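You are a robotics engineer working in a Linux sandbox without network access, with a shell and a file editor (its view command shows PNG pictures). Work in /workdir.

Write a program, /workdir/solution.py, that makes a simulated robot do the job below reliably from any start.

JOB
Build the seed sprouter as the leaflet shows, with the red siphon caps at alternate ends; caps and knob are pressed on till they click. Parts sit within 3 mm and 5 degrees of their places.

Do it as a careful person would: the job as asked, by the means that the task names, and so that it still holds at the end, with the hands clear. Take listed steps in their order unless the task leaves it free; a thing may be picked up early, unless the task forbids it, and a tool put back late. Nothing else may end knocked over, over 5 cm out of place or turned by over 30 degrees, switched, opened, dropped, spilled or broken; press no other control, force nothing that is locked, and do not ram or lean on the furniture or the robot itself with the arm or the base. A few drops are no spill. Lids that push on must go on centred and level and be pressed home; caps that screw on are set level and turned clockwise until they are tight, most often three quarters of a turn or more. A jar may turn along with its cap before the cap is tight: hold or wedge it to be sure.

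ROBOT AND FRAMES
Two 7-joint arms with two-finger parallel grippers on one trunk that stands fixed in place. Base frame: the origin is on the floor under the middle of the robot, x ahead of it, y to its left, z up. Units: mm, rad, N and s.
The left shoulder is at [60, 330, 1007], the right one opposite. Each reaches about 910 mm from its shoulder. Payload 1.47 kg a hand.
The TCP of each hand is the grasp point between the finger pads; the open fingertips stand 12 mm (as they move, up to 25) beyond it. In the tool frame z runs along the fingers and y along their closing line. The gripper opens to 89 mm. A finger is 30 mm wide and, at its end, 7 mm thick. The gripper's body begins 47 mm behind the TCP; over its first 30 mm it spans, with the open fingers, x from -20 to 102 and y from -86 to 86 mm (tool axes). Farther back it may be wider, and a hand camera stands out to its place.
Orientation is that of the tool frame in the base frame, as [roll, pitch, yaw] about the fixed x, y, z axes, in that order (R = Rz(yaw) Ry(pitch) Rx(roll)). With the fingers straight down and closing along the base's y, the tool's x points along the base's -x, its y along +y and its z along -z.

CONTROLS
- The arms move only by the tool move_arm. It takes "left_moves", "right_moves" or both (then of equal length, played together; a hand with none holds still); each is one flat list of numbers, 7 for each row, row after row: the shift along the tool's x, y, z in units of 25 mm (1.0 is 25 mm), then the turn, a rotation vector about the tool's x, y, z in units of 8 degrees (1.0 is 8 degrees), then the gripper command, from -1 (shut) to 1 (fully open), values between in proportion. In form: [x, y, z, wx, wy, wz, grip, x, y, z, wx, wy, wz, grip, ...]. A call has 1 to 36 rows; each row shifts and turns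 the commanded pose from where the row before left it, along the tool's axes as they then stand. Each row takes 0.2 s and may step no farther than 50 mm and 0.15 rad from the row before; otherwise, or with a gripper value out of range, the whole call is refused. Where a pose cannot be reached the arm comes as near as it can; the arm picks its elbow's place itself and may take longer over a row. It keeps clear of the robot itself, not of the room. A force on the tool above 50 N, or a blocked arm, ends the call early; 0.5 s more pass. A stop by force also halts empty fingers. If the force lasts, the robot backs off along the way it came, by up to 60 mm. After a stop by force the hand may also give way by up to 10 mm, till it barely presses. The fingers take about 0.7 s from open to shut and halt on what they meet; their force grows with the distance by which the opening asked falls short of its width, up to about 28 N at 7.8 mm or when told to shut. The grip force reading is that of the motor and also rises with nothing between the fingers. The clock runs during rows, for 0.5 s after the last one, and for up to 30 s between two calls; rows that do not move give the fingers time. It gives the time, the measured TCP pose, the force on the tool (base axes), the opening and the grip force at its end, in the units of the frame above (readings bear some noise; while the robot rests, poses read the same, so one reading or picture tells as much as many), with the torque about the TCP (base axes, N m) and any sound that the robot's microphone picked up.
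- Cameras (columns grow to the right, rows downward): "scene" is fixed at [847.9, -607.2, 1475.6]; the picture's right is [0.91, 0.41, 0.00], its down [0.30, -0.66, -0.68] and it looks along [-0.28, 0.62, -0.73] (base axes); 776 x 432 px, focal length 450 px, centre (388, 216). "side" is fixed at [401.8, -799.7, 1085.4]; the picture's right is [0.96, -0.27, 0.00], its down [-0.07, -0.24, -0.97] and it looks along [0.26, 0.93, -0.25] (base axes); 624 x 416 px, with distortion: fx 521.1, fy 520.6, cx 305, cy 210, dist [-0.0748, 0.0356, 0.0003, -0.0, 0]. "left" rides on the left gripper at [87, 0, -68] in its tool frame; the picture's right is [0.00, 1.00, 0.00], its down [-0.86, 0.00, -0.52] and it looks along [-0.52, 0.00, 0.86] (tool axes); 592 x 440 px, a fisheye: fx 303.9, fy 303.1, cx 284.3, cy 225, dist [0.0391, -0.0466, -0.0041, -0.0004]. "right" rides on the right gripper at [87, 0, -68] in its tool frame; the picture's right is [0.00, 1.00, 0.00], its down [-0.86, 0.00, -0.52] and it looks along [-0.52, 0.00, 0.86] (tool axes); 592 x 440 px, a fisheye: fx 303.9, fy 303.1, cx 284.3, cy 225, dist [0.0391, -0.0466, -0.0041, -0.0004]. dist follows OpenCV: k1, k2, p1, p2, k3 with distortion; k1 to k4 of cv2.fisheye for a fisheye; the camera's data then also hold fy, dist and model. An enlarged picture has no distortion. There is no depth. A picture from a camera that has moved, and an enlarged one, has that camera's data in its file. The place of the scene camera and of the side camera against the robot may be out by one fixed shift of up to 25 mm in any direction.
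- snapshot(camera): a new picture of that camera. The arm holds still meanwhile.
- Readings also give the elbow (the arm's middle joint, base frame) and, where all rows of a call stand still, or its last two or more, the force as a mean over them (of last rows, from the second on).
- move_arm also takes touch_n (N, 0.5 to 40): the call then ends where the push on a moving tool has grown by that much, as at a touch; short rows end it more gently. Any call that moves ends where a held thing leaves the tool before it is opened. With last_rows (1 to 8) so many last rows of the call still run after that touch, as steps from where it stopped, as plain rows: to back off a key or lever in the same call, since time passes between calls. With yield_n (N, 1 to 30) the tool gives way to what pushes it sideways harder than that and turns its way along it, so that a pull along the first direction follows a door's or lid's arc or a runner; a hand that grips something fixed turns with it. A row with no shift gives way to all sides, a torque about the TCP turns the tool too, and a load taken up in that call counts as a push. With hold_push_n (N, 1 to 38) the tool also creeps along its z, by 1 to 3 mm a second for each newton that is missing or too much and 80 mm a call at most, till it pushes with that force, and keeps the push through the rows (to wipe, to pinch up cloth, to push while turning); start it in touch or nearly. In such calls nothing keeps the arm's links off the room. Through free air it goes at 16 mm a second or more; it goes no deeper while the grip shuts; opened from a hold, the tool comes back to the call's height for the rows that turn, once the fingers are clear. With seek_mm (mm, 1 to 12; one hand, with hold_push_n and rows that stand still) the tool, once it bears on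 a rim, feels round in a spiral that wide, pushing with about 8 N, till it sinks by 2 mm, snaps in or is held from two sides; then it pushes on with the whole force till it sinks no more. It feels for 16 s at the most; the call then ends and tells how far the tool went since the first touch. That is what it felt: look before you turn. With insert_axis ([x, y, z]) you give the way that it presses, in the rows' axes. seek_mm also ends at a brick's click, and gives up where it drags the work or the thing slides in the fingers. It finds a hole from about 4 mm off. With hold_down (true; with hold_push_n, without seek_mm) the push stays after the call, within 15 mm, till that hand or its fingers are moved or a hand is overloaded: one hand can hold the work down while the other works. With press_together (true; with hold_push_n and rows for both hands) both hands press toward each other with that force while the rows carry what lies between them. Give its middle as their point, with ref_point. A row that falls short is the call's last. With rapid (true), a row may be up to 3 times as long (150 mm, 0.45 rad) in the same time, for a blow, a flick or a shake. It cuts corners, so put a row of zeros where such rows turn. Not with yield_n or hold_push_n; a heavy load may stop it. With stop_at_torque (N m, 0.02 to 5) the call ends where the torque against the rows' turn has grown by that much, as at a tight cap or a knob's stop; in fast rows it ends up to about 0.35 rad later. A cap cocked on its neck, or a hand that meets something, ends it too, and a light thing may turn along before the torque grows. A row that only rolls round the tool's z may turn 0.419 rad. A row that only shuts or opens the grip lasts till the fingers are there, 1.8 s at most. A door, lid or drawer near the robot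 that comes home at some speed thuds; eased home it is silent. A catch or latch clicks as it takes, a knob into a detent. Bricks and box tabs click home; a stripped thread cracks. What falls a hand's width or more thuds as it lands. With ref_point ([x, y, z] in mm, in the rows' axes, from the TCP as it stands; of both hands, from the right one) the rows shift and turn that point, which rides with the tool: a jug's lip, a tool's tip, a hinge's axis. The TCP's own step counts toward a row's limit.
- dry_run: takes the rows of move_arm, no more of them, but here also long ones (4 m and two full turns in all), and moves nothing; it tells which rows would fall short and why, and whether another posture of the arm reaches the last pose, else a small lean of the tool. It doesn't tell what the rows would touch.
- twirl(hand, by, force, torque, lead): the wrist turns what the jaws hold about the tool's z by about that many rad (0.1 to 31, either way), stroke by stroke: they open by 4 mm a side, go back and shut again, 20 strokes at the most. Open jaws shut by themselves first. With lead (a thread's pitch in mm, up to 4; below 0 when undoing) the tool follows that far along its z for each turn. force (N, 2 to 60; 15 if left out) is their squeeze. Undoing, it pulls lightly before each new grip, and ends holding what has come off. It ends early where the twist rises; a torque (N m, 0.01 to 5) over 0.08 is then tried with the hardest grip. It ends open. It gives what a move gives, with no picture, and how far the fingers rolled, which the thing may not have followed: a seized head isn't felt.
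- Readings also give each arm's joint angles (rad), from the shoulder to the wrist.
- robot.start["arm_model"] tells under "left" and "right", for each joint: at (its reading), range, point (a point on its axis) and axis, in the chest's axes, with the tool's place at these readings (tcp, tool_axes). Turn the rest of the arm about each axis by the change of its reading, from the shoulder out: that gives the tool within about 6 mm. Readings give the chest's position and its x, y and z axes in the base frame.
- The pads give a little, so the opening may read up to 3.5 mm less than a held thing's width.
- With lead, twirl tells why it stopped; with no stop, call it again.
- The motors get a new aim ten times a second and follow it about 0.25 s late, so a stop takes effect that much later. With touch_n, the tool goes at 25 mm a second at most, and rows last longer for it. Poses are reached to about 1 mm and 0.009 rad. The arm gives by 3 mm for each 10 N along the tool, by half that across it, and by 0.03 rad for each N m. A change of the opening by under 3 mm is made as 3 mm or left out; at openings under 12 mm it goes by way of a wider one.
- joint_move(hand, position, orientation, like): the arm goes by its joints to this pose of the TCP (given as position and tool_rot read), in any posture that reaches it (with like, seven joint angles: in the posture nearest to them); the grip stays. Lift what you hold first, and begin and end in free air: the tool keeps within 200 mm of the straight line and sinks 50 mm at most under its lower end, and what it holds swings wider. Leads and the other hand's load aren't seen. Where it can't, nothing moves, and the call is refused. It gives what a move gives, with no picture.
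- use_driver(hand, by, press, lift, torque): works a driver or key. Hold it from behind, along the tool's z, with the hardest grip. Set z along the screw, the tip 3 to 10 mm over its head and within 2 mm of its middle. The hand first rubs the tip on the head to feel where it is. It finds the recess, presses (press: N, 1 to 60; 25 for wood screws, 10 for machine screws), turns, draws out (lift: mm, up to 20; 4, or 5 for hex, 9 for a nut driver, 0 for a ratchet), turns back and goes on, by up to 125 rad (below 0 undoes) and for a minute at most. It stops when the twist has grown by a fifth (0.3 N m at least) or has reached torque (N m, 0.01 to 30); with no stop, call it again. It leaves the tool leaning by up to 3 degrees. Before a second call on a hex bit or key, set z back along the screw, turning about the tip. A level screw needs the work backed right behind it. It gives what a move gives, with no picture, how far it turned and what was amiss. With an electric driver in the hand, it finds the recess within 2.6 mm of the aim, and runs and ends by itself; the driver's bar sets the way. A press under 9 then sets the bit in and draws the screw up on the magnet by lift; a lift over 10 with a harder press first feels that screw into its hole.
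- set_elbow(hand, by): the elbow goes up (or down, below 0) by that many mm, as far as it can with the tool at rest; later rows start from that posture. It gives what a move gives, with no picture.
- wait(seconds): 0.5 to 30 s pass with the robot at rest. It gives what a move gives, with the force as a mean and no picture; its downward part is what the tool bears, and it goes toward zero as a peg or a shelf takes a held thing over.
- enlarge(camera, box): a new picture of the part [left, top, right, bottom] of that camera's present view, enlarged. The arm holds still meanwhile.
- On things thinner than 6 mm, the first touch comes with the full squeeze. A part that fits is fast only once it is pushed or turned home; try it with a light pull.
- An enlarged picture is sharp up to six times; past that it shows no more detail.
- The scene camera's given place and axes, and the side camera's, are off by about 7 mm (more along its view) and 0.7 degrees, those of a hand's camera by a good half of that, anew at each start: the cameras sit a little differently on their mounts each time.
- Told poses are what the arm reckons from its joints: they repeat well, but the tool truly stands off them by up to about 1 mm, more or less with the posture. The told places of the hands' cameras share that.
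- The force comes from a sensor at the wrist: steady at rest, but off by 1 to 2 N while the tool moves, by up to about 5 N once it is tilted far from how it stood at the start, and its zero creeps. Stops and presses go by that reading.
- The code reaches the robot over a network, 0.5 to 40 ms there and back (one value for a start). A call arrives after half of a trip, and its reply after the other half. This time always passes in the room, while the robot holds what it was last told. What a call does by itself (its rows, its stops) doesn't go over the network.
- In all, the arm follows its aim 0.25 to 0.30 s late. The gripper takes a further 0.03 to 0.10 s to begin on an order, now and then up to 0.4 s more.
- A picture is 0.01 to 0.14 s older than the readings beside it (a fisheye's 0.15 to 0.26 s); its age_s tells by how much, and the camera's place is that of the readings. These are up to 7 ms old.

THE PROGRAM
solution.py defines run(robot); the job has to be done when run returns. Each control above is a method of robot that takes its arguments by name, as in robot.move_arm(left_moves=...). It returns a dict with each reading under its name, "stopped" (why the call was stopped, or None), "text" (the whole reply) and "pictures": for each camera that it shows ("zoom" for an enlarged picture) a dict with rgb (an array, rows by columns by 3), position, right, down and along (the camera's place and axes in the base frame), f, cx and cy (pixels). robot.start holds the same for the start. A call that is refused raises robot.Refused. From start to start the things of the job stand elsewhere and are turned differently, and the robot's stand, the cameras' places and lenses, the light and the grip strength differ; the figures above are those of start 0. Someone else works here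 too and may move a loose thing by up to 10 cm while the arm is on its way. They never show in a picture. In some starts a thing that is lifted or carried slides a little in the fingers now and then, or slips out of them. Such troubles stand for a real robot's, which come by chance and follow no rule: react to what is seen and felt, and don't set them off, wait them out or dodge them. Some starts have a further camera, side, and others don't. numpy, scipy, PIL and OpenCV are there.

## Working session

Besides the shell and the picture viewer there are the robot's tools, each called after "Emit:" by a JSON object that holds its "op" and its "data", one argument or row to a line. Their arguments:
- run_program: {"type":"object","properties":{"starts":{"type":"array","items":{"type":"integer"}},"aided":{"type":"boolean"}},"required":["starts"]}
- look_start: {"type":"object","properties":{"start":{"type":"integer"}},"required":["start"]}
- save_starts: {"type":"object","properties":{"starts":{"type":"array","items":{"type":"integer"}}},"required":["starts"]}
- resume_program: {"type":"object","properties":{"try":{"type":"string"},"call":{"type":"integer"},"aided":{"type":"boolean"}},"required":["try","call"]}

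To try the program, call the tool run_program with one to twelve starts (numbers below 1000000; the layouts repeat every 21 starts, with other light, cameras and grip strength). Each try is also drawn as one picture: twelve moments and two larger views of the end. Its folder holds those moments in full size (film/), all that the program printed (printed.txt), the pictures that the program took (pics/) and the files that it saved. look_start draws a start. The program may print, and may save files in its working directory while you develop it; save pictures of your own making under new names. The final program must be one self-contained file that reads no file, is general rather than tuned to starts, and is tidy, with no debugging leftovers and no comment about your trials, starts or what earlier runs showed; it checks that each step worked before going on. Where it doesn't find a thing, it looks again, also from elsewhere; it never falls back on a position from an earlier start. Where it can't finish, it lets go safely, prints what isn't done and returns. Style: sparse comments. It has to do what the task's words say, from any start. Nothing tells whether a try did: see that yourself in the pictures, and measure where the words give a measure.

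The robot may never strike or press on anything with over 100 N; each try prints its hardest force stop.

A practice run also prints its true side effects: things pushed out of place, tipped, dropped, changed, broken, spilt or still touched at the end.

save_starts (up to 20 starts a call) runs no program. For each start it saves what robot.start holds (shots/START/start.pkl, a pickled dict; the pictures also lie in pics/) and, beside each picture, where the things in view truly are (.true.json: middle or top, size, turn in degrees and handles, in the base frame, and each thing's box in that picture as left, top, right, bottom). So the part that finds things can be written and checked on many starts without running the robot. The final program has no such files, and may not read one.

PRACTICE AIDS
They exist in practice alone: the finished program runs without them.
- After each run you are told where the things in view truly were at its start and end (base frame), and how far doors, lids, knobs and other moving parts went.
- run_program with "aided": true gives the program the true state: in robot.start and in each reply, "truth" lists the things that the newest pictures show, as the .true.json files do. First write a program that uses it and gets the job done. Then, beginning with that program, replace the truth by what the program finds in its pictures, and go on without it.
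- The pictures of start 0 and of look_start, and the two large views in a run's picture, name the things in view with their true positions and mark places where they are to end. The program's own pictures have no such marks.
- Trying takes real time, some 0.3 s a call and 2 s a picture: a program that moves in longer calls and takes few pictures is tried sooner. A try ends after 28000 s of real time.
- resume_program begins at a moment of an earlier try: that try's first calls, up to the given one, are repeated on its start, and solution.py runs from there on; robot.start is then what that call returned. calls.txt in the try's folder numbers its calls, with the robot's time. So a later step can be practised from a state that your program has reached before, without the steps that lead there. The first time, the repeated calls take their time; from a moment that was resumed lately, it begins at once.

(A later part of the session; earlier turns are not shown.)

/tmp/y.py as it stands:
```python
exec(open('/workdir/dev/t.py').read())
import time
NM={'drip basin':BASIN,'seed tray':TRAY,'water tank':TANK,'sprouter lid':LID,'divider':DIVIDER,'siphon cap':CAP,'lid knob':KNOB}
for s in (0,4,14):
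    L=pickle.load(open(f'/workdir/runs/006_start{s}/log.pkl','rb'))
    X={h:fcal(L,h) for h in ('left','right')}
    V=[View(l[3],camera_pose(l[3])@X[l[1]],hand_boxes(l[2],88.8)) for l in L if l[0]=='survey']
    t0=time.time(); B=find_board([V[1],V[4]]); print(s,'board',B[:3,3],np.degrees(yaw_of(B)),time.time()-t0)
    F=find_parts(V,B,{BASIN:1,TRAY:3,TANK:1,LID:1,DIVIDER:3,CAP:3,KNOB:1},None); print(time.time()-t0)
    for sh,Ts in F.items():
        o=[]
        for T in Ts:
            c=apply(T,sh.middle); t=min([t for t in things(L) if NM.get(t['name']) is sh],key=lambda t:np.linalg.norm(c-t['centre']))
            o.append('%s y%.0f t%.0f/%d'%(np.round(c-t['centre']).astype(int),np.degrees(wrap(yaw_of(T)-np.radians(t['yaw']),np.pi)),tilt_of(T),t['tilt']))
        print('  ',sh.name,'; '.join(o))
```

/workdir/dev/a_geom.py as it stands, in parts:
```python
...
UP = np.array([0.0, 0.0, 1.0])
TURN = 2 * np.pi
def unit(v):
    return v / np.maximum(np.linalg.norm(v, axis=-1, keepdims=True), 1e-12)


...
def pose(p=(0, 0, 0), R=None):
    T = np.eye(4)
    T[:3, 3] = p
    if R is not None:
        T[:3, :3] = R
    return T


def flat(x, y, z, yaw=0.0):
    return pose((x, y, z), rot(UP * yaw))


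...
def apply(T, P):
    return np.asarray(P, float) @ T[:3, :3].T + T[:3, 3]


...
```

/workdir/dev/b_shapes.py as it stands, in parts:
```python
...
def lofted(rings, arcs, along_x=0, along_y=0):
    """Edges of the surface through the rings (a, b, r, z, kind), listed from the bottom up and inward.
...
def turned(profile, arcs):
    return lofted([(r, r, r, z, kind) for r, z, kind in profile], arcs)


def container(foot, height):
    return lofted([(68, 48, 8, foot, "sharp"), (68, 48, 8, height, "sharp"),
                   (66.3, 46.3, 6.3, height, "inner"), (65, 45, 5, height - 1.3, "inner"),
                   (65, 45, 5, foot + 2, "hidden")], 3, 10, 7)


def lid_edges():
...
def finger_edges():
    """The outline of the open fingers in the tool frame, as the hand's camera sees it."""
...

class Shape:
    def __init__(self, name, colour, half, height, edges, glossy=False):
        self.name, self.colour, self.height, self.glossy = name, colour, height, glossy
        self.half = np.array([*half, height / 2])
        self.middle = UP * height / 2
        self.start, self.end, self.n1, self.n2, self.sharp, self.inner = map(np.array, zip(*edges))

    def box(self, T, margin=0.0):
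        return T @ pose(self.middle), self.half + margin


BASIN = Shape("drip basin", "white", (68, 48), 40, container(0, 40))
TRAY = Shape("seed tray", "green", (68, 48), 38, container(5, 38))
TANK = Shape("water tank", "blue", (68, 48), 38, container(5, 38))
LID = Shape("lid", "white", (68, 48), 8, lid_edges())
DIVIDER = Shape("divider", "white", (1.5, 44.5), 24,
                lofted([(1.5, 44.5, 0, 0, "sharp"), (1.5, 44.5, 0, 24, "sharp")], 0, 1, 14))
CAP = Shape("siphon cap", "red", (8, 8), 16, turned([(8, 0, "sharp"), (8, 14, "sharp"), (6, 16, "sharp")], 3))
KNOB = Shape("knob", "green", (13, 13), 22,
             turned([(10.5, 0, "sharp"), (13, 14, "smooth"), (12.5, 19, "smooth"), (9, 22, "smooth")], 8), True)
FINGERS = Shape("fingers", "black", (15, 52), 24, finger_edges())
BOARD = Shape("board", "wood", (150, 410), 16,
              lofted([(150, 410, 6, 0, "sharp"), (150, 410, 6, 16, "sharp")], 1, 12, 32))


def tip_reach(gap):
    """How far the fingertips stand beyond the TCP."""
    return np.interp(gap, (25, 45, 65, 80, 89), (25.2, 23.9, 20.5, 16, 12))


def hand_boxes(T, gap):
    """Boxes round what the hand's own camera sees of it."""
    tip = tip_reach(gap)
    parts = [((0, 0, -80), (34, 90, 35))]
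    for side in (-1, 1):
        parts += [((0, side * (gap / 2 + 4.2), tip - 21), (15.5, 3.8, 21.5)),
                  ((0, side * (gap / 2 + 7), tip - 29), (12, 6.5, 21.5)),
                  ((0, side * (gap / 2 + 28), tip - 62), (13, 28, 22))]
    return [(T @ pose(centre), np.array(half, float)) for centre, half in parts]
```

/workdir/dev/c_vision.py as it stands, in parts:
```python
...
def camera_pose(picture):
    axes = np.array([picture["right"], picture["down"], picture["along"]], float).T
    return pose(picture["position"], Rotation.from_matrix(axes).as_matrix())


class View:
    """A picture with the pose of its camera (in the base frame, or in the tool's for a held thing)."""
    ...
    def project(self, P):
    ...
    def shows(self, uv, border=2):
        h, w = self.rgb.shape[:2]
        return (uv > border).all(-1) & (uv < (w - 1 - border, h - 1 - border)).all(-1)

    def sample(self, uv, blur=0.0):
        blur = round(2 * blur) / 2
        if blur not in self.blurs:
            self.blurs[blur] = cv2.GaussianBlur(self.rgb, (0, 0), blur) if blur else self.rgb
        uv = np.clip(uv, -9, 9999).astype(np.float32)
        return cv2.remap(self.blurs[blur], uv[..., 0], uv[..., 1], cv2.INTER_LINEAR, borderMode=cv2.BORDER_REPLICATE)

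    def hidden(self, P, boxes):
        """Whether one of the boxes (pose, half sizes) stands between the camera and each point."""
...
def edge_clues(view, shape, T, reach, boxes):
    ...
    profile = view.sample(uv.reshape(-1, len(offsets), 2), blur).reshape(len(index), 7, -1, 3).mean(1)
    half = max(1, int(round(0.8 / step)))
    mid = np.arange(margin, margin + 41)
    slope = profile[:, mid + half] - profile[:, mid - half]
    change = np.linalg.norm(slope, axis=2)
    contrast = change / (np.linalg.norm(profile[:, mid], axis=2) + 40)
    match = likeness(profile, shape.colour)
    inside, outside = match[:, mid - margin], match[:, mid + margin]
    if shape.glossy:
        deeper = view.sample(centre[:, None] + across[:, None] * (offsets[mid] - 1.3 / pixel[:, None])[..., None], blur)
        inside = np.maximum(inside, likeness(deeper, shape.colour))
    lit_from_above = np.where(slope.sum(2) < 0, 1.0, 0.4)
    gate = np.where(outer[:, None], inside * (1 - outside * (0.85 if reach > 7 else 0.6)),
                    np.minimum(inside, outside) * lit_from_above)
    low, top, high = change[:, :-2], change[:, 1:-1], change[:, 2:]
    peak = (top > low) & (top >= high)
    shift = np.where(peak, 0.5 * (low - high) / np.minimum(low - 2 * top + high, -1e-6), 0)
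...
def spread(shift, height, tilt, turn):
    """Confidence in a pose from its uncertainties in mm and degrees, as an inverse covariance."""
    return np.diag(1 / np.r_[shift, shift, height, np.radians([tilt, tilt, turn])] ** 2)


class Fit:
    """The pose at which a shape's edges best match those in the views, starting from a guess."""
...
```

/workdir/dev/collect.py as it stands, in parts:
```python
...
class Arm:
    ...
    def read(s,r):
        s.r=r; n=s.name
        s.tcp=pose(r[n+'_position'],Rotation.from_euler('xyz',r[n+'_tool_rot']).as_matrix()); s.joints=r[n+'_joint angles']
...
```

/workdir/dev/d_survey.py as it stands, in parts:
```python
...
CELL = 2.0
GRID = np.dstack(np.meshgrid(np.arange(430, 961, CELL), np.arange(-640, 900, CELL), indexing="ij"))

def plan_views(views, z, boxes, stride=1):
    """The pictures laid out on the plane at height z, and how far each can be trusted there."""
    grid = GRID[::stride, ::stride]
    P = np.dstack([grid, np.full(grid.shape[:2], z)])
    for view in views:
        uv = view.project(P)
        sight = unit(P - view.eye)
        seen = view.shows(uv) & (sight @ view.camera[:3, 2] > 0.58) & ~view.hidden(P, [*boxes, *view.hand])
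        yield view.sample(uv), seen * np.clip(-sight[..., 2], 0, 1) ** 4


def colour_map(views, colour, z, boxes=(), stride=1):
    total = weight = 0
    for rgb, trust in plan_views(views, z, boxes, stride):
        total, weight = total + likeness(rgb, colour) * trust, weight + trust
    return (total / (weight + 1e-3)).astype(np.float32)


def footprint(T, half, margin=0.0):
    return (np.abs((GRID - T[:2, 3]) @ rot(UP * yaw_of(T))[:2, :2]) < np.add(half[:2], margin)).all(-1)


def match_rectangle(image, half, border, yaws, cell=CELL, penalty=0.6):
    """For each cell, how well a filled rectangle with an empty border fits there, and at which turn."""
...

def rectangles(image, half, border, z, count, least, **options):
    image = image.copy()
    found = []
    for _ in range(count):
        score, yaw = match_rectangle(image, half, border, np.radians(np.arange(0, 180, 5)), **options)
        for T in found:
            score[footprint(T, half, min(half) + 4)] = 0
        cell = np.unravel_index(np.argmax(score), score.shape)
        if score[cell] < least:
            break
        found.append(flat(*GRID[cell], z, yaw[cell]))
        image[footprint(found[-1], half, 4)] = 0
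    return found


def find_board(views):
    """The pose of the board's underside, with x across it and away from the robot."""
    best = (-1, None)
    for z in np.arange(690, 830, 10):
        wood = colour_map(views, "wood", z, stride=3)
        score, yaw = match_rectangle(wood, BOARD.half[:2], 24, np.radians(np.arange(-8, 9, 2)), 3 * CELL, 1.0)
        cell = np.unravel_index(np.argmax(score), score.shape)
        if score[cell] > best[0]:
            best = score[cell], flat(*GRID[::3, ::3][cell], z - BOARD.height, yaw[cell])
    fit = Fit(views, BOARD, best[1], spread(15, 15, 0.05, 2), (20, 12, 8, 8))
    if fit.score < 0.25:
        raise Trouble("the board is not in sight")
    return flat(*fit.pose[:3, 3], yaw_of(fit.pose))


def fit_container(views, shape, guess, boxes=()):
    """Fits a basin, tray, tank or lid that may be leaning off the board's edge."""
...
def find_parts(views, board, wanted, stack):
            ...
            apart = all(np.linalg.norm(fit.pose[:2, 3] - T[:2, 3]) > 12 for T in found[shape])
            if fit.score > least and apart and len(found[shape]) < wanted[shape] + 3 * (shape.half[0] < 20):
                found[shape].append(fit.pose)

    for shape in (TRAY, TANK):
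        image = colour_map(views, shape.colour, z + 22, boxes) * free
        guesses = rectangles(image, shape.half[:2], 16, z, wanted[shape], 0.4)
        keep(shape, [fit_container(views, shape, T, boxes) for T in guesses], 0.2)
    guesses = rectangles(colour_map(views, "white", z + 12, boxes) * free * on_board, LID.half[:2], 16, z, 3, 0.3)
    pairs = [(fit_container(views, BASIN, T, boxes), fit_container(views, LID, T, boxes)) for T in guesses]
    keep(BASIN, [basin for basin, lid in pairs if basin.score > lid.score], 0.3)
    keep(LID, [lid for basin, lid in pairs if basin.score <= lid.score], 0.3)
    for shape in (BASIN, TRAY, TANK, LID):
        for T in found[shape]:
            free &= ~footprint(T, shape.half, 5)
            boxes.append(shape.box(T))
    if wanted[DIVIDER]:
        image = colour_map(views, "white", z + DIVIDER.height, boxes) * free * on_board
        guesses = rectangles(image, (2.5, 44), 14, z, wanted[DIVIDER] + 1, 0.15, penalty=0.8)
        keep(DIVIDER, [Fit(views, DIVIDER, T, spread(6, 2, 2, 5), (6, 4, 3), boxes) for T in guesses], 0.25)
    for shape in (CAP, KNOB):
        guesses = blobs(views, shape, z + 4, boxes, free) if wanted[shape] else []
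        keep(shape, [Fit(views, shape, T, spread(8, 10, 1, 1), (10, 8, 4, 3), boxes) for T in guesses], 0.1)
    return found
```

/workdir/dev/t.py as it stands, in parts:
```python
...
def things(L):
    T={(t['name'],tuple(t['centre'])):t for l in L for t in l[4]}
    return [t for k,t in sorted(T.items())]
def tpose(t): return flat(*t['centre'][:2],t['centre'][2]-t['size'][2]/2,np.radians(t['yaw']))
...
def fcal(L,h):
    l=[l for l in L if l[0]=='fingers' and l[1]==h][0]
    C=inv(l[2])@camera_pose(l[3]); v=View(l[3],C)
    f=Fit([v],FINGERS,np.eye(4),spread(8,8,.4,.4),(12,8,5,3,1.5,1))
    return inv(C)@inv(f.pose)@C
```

View /tmp/m.png

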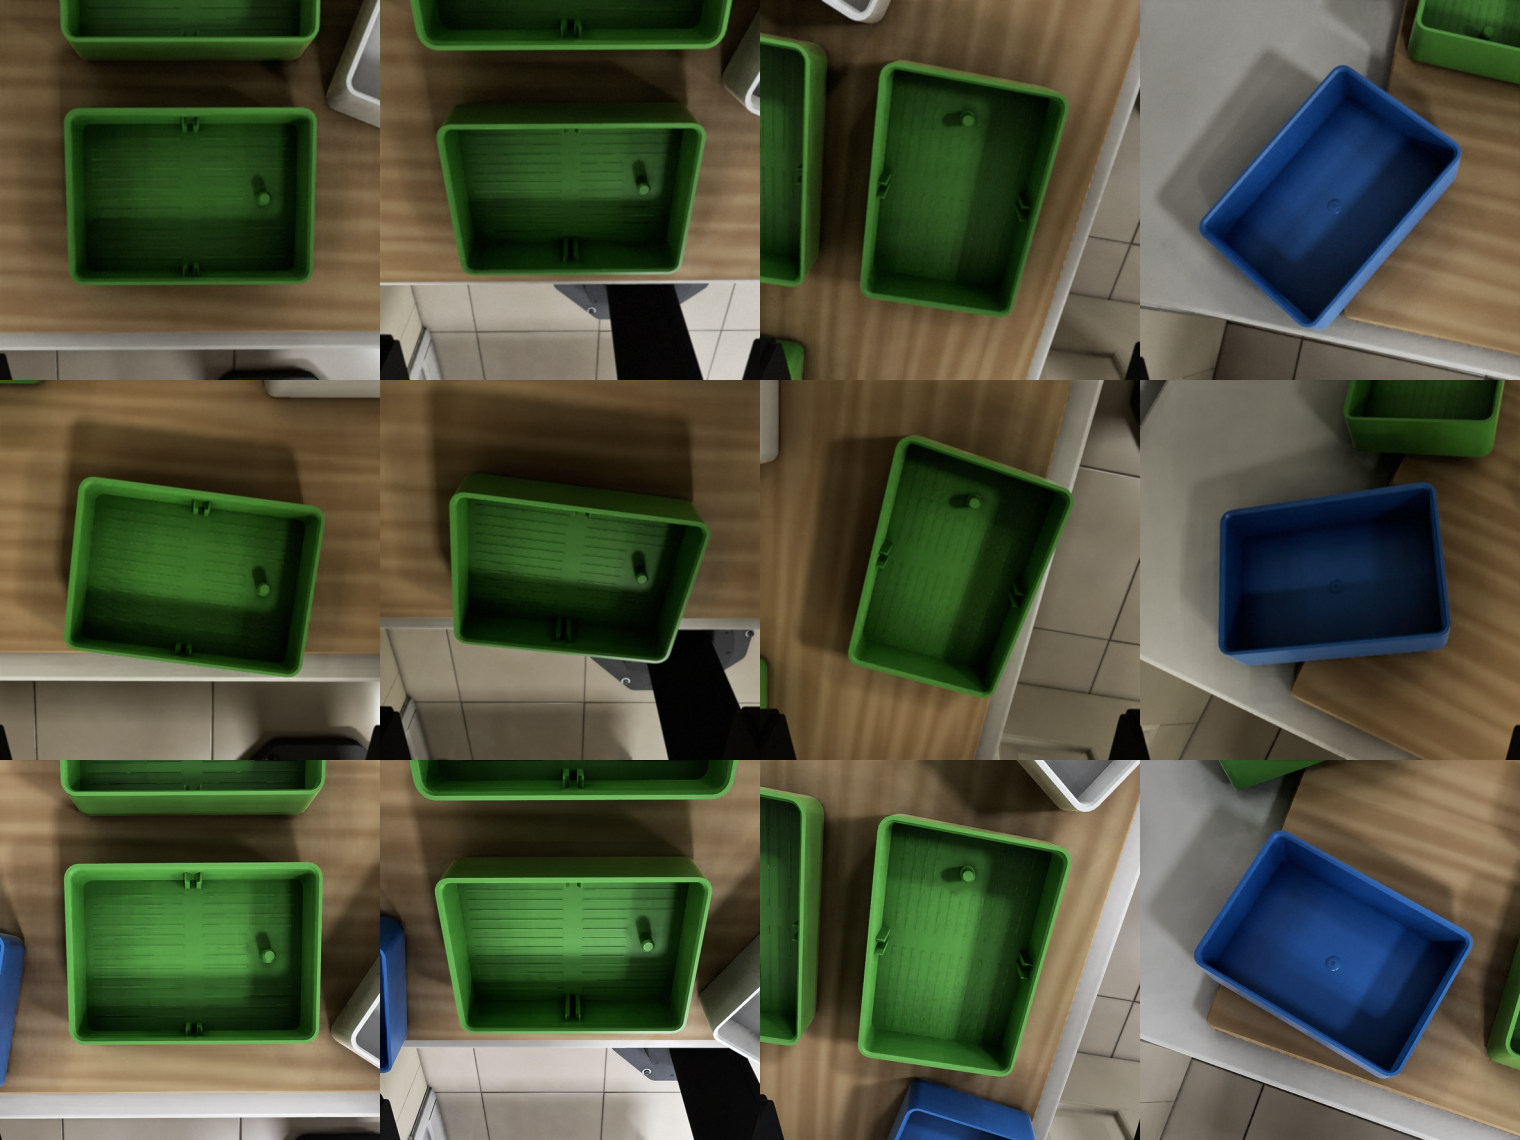

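```bash
cd /workdir; python3 - <<'E'
import re
p='dev/b_shapes.py'; s=open(p).read()
a=s.index('class Shape:'); b=s.index('def tip_reach')
s=s[:a]+'''class Shape:
    """A kind of part. A grip is (x, y, height of the fingertips, tool's yaw, room along the pads)."""

    def __init__(self, name, colour, half, height, edges, grips=(), width=3.0, symmetry=2):
        self.name, self.colour, self.height = name, colour, height
        self.half = np.array([*half, height / 2])
        self.middle = UP * height / 2
        self.start, self.end, self.n1, self.n2, self.sharp, self.inner = map(np.array, zip(*edges))
        self.grips, self.width = grips, width
        self.turns = [flat(0, 0, 0, TURN * k / symmetry) for k in range(symmetry)]
        self.round = symmetry > 2

    def box(self, T, margin=0.0):
        return T @ pose(self.middle), self.half + margin


def wall_grips(z, places):
    ends = [(x, 0, z, yaw, 0) for x in (-66.5, 66.5) for yaw in (90, 270)]
    return ends + [(x, y, z, yaw, 0) for x in places for y in (-46.5, 46.5) for yaw in (0, 180)]


BASIN = Shape("drip basin", "white", (68, 48), 40, container(0, 40), wall_grips(22, (0,)))
TRAY = Shape("seed tray", "green", (68, 48), 38, container(5, 38), wall_grips(21, (-30, 30)), symmetry=1)
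TANK = Shape("water tank", "blue", (68, 48), 38, container(5, 38), wall_grips(21, (0,)))
LID = Shape("lid", "white", (68, 48), 8, lid_edges(), [(0, 0, 9.5, yaw, 8) for yaw in range(0, 180, 30)], 8)
DIVIDER = Shape("divider", "white", (1.5, 44.5), 24,
                lofted([(1.5, 44.5, 0, 0, "sharp"), (1.5, 44.5, 0, 24, "sharp")], 0, 1, 14), [(0, 0, 10.5, 90, 0)])
CAP = Shape("siphon cap", "red", (8, 8), 16, turned([(8, 0, "sharp"), (8, 14, "sharp"), (6, 16, "sharp")], 3),
            [(0, 0, 3, 0, 6)], 16, 24)
KNOB = Shape("knob", "green", (13, 13), 22,
             turned([(11, 0, "sharp"), (13, 11, "smooth"), (12.5, 19, "smooth"), (8.8, 22, "smooth")], 8),
             [(0, 0, 4, 0, 4)], 26, 24)
FINGERS = Shape("fingers", "black", (15, 52), 24, finger_edges())
BOARD = Shape("board", "wood", (150, 410), 16,
              lofted([(150, 410, 6, 0, "sharp"), (150, 410, 6, 16, "sharp")], 1, 12, 32))
CONTAINERS = (BASIN, TRAY, TANK)
POST = np.array([44.0, 0.0, 17.3])
FOOT, FLOOR, PIN_TOP = 5.0, 7.4, 19.0


'''+s[b:]
open(p,'w').write(s)
p='dev/c_vision.py'; s=open(p).read()
s=s.replace('if shape.glossy:','if shape is KNOB:')
open(p,'w').write(s)
E
cat > /tmp/z.py <<'E'
exec(open('/workdir/dev/t.py').read())
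def post_sign(view, T):
    turns = np.linspace(0, TURN, 16, endpoint=False)
    circle = np.c_[np.cos(turns), np.sin(turns), 0 * turns]
    spots = np.array([(x, y, 0) for x in np.arange(-2, 2.1, 0.5) for y in np.arange(-2, 2.1, 0.5)])
    marks = []
    for end in (1, -1):
        top, *rings = (np.log(view.sample(view.project(apply(T, POST * (end, 1, 1) + spots[:, None] + r * circle)), 0.5)[..., 1] + 8) for r in (1.8, 3.6, 4.2,4.8))
        drop = top - np.min(rings, 0)
        marks.append(np.median(np.minimum(drop[:, :8], drop[:, 8:]), 1).max())
    return marks
for s in (0,4,14):
    L=pickle.load(open(f'/workdir/runs/006_start{s}/log.pkl','rb'))
    X={h:fcal(L,h) for h in ('left','right')}
    tr=[t for t in things(L) if t['name']=='seed tray']
    k=0
    for l in L:
        if l[0] in('cal_tray','seed tray'):
            if l[0]=='seed tray': k+=1
            v=View(l[3],camera_pose(l[3])@X[l[1]],hand_boxes(l[2],88.8))
            f=fit_container([v],TRAY,tpose(tr[k]))
            f=Fit([v],TRAY,f.pose,spread(5,5,5,5),(5,3,1.5,1.5))
            print(s,l[0],'%.2f'%f.score,np.array(post_sign(v,f.pose)))
    for h in ('left','right'):
        for l in [l for l in L if l[0]=='survey' and l[1]==h][:2]:
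            rgb=l[3]['rgb'].reshape(-1,3)[::7].astype(float)
            lg=np.log(rgb+8); sp=lg.max(1)-lg.min(1); m=(sp<0.3)&(rgb[:,1]>110)&(rgb.max(1)<250)
            print(h,m.mean().round(2),np.median(rgb[m]/rgb[m].mean(1,keepdims=True),0),np.percentile(rgb[:,1],[50,95]))
E
python3 /tmp/z.py
```

```text
0 cal_tray 0.67 [0.54 0.07]
0 cal_tray 0.71 [0.46 0.13]
0 cal_tray 0.60 [0.43 0.02]
0 cal_tray 0.69 [0.51 0.03]
0 cal_tray 0.66 [0.5  0.11]
0 seed tray 0.72 [0.69 0.03]
0 seed tray 0.64 [0.34 0.03]
left 0.42 [1.03 1.01 0.96] [116. 189.]
left 0.44 [1.02 1.01 0.97] [111. 183.]
right 0.48 [1.03 1.01 0.96] [129. 205.]
right 0.47 [1.02 1.01 0.97] [137. 216.]
4 cal_tray 0.73 [0.6  0.03]
4 cal_tray 0.73 [0.43 0.01]
4 cal_tray 0.65 [0.46 0.04]
4 cal_tray 0.68 [0.6  0.01]
4 cal_tray 0.68 [0.67 0.09]
4 seed tray 0.68 [0.4  0.04]
4 seed tray 0.72 [0.87 0.06]
left 0.32 [1.06 1.02 0.91] [ 96. 174.]
left 0.26 [1.06 1.03 0.92] [ 86. 168.]
right 0.46 [1.07 1.03 0.91] [110. 169.]
right 0.43 [1.06 1.03 0.91] [111. 178.]
14 cal_tray 0.75 [0.65 0.04]
14 cal_tray 0.76 [0.58 0.04]
14 cal_tray 0.66 [0.53 0.03]
14 cal_tray 0.76 [0.65 0.02]
14 cal_tray 0.69 [0.6  0.03]
14 seed tray 0.78 [0.73 0.03]
14 seed tray 0.75 [0.69 0.03]
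left 0.42 [1.02 1.   0.98] [144. 242.]
left 0.44 [1.   1.   0.99] [134. 229.]
right 0.59 [1.01 1.   0.99] [131. 193.]
right 0.55 [1.01 1.   1.  ] [150. 218.]
```

```bash
cd /workdir; python3 - <<'E'
p='dev/d_survey.py'; s=open(p).read()
a=s.index('def plan_views'); b=s.index('def colour_map')
s=s[:a]+'''def plan_views(views, z, boxes, stride=1):
    """The pictures laid out on the plane at height z, and how far each can be trusted there."""
    grid = GRID[::stride, ::stride]
    P = np.dstack([grid, np.full(grid.shape[:2], z)]).astype(np.float32)
    for view in views:
        coarse = P[::3, ::3]
        sight = unit(coarse - view.eye)
        seen = (sight @ view.camera[:3, 2] > 0.58) & ~view.hidden(coarse, [*boxes, *view.hand])
        trust = cv2.resize(seen * np.clip(-sight[..., 2], 0, 1) ** 4, P.shape[1::-1])
        uv = view.project(P)
        yield view.sample(uv), trust * view.shows(uv)


'''+s[b:]
a=s.index('def rectangles'); b=s.index('def find_board')
s=s[:a]+'''def rectangles(image, half, border, z, count, least, stride=2, penalty=0.6):
    image = image.copy()
    found = []
    for _ in range(count):
        score, yaw = match_rectangle(image[::stride, ::stride], half, border, np.radians(np.arange(0, 180, 5)),
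                                     CELL * stride, penalty)
        for T in found:
            score[footprint(T, half, min(half) + 4)[::stride, ::stride]] = 0
        cell = np.unravel_index(np.argmax(score), score.shape)
        if score[cell] < least:
            break
        found.append(flat(*GRID[::stride, ::stride][cell], z, yaw[cell]))
        image[footprint(found[-1], half, 4)] = 0
    return found


'''+s[b:]
s=s.replace('''            boxes.append(shape.box(T))''','''            boxes.append(shape.box(T, 4))''')
s=s.replace('''boxes) * free * on_board
        guesses = rectangles(image, (2.5, 44), 14, z, wanted[DIVIDER] + 1, 0.15, penalty=0.8)''','''boxes) * free * footprint(board, BOARD.half, -25)
        guesses = rectangles(image, (2.5, 44), 14, z, wanted[DIVIDER] + 1, 0.15, 1, 0.8)''')
s+='''

def post_end(view, T):
    """How much more the tray's +x end looks like the post than the other end: a bright top, dark beside it."""
    turns = np.linspace(0, TURN, 16, endpoint=False)
    circle = np.c_[np.cos(turns), np.sin(turns), 0 * turns]
    spots = np.array([(x, y, 0) for x in np.arange(-2, 2.1, 0.5) for y in np.arange(-2, 2.1, 0.5)])
    marks = []
    for end in (1, -1):
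        centres = POST * (end, 1, 1) + spots[:, None]
        top, *rings = (np.log(view.sample(view.project(apply(T, centres + r * circle)), 0.5)[..., 1] + 8)
                       for r in (1.8, 3.6, 4.2, 4.8))
        drop = top - np.min(rings, 0)
        marks.append(np.median(np.minimum(drop[:, :8], drop[:, 8:]), 1).max())
    return marks[0] - marks[1]
'''
open(p,'w').write(s)
E
python3 /tmp/y.py
```

```text
0 board [672.01  17.5  738.03] 0.49519313783576296 0.5691089630126953
8.702515840530396
   drip basin [0 2 0] y-0 t0/0
   seed tray [1 2 0] y0 t2/0; [0 3 0] y1 t1/0; [1 2 1] y0 t2/0
   water tank [-1  1  1] y-0 t13/11
   lid [-2  1 -3] y-0 t1/0
   divider [-2  2 -3] y0 t3/0; [-2  1 -3] y-0 t1/0; [-2  2 -2] y-0 t1/0
   siphon cap [-1  2  1] y-45 t0/0; [-1  2 -1] y90 t0/0; [0 2 1] y29 t0/0; [ 142 -215  -15] y90 t0/0
   knob [-1  1 -1] y-5 t0/0; [-26 472 -14] y-5 t0/0
4 board [673.36 170.05 739.69] -0.23084476048662714 0.5328552722930908
8.89864706993103
   drip basin [-1 -1  2] y-0 t1/0
   seed tray [ 0 -1  0] y-0 t1/0; [ 0 -2  0] y1 t17/15; [ 0 -1  0] y-1 t1/0
   water tank [ 1 -1  1] y-1 t13/12
   lid [-2  0 -2] y-1 t1/0
   divider [-2  0  3] y-0 t2/0; [-2  0  2] y0 t6/0; [-2  0 -2] y-0 t1/0
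   siphon cap [-1  0  1] y67 t0/0; [-1  0  2] y77 t0/0; [-1  0  2] y31 t0/0; [  98 -224    5] y31 t0/0
   knob [-2  0  2] y-31 t1/0
14 board [673.02 169.96 737.37] 0.03705329665730575 0.5341336727142334
8.898078918457031
   drip basin [0 0 1] y0 t0/0
   seed tray [-1  0 -1] y0 t1/0; [-1  0  0] y0 t1/0; [-1  2 -4] y-1 t11/11
   water tank [-1  0 -1] y1 t1/0
   lid [ 0  0 -4] y0 t1/0
   divider [0 0 0] y-0 t1/0; [ 0  0 -1] y-0 t1/0; [0 0 0] y-0 t3/0
   siphon cap [0 0 1] y74 t0/0; [0 0 1] y0 t0/0; [0 0 1] y33 t0/0; [  40 -168    5] y74 t0/0
   knob [0 1 0] y25 t1/180
```

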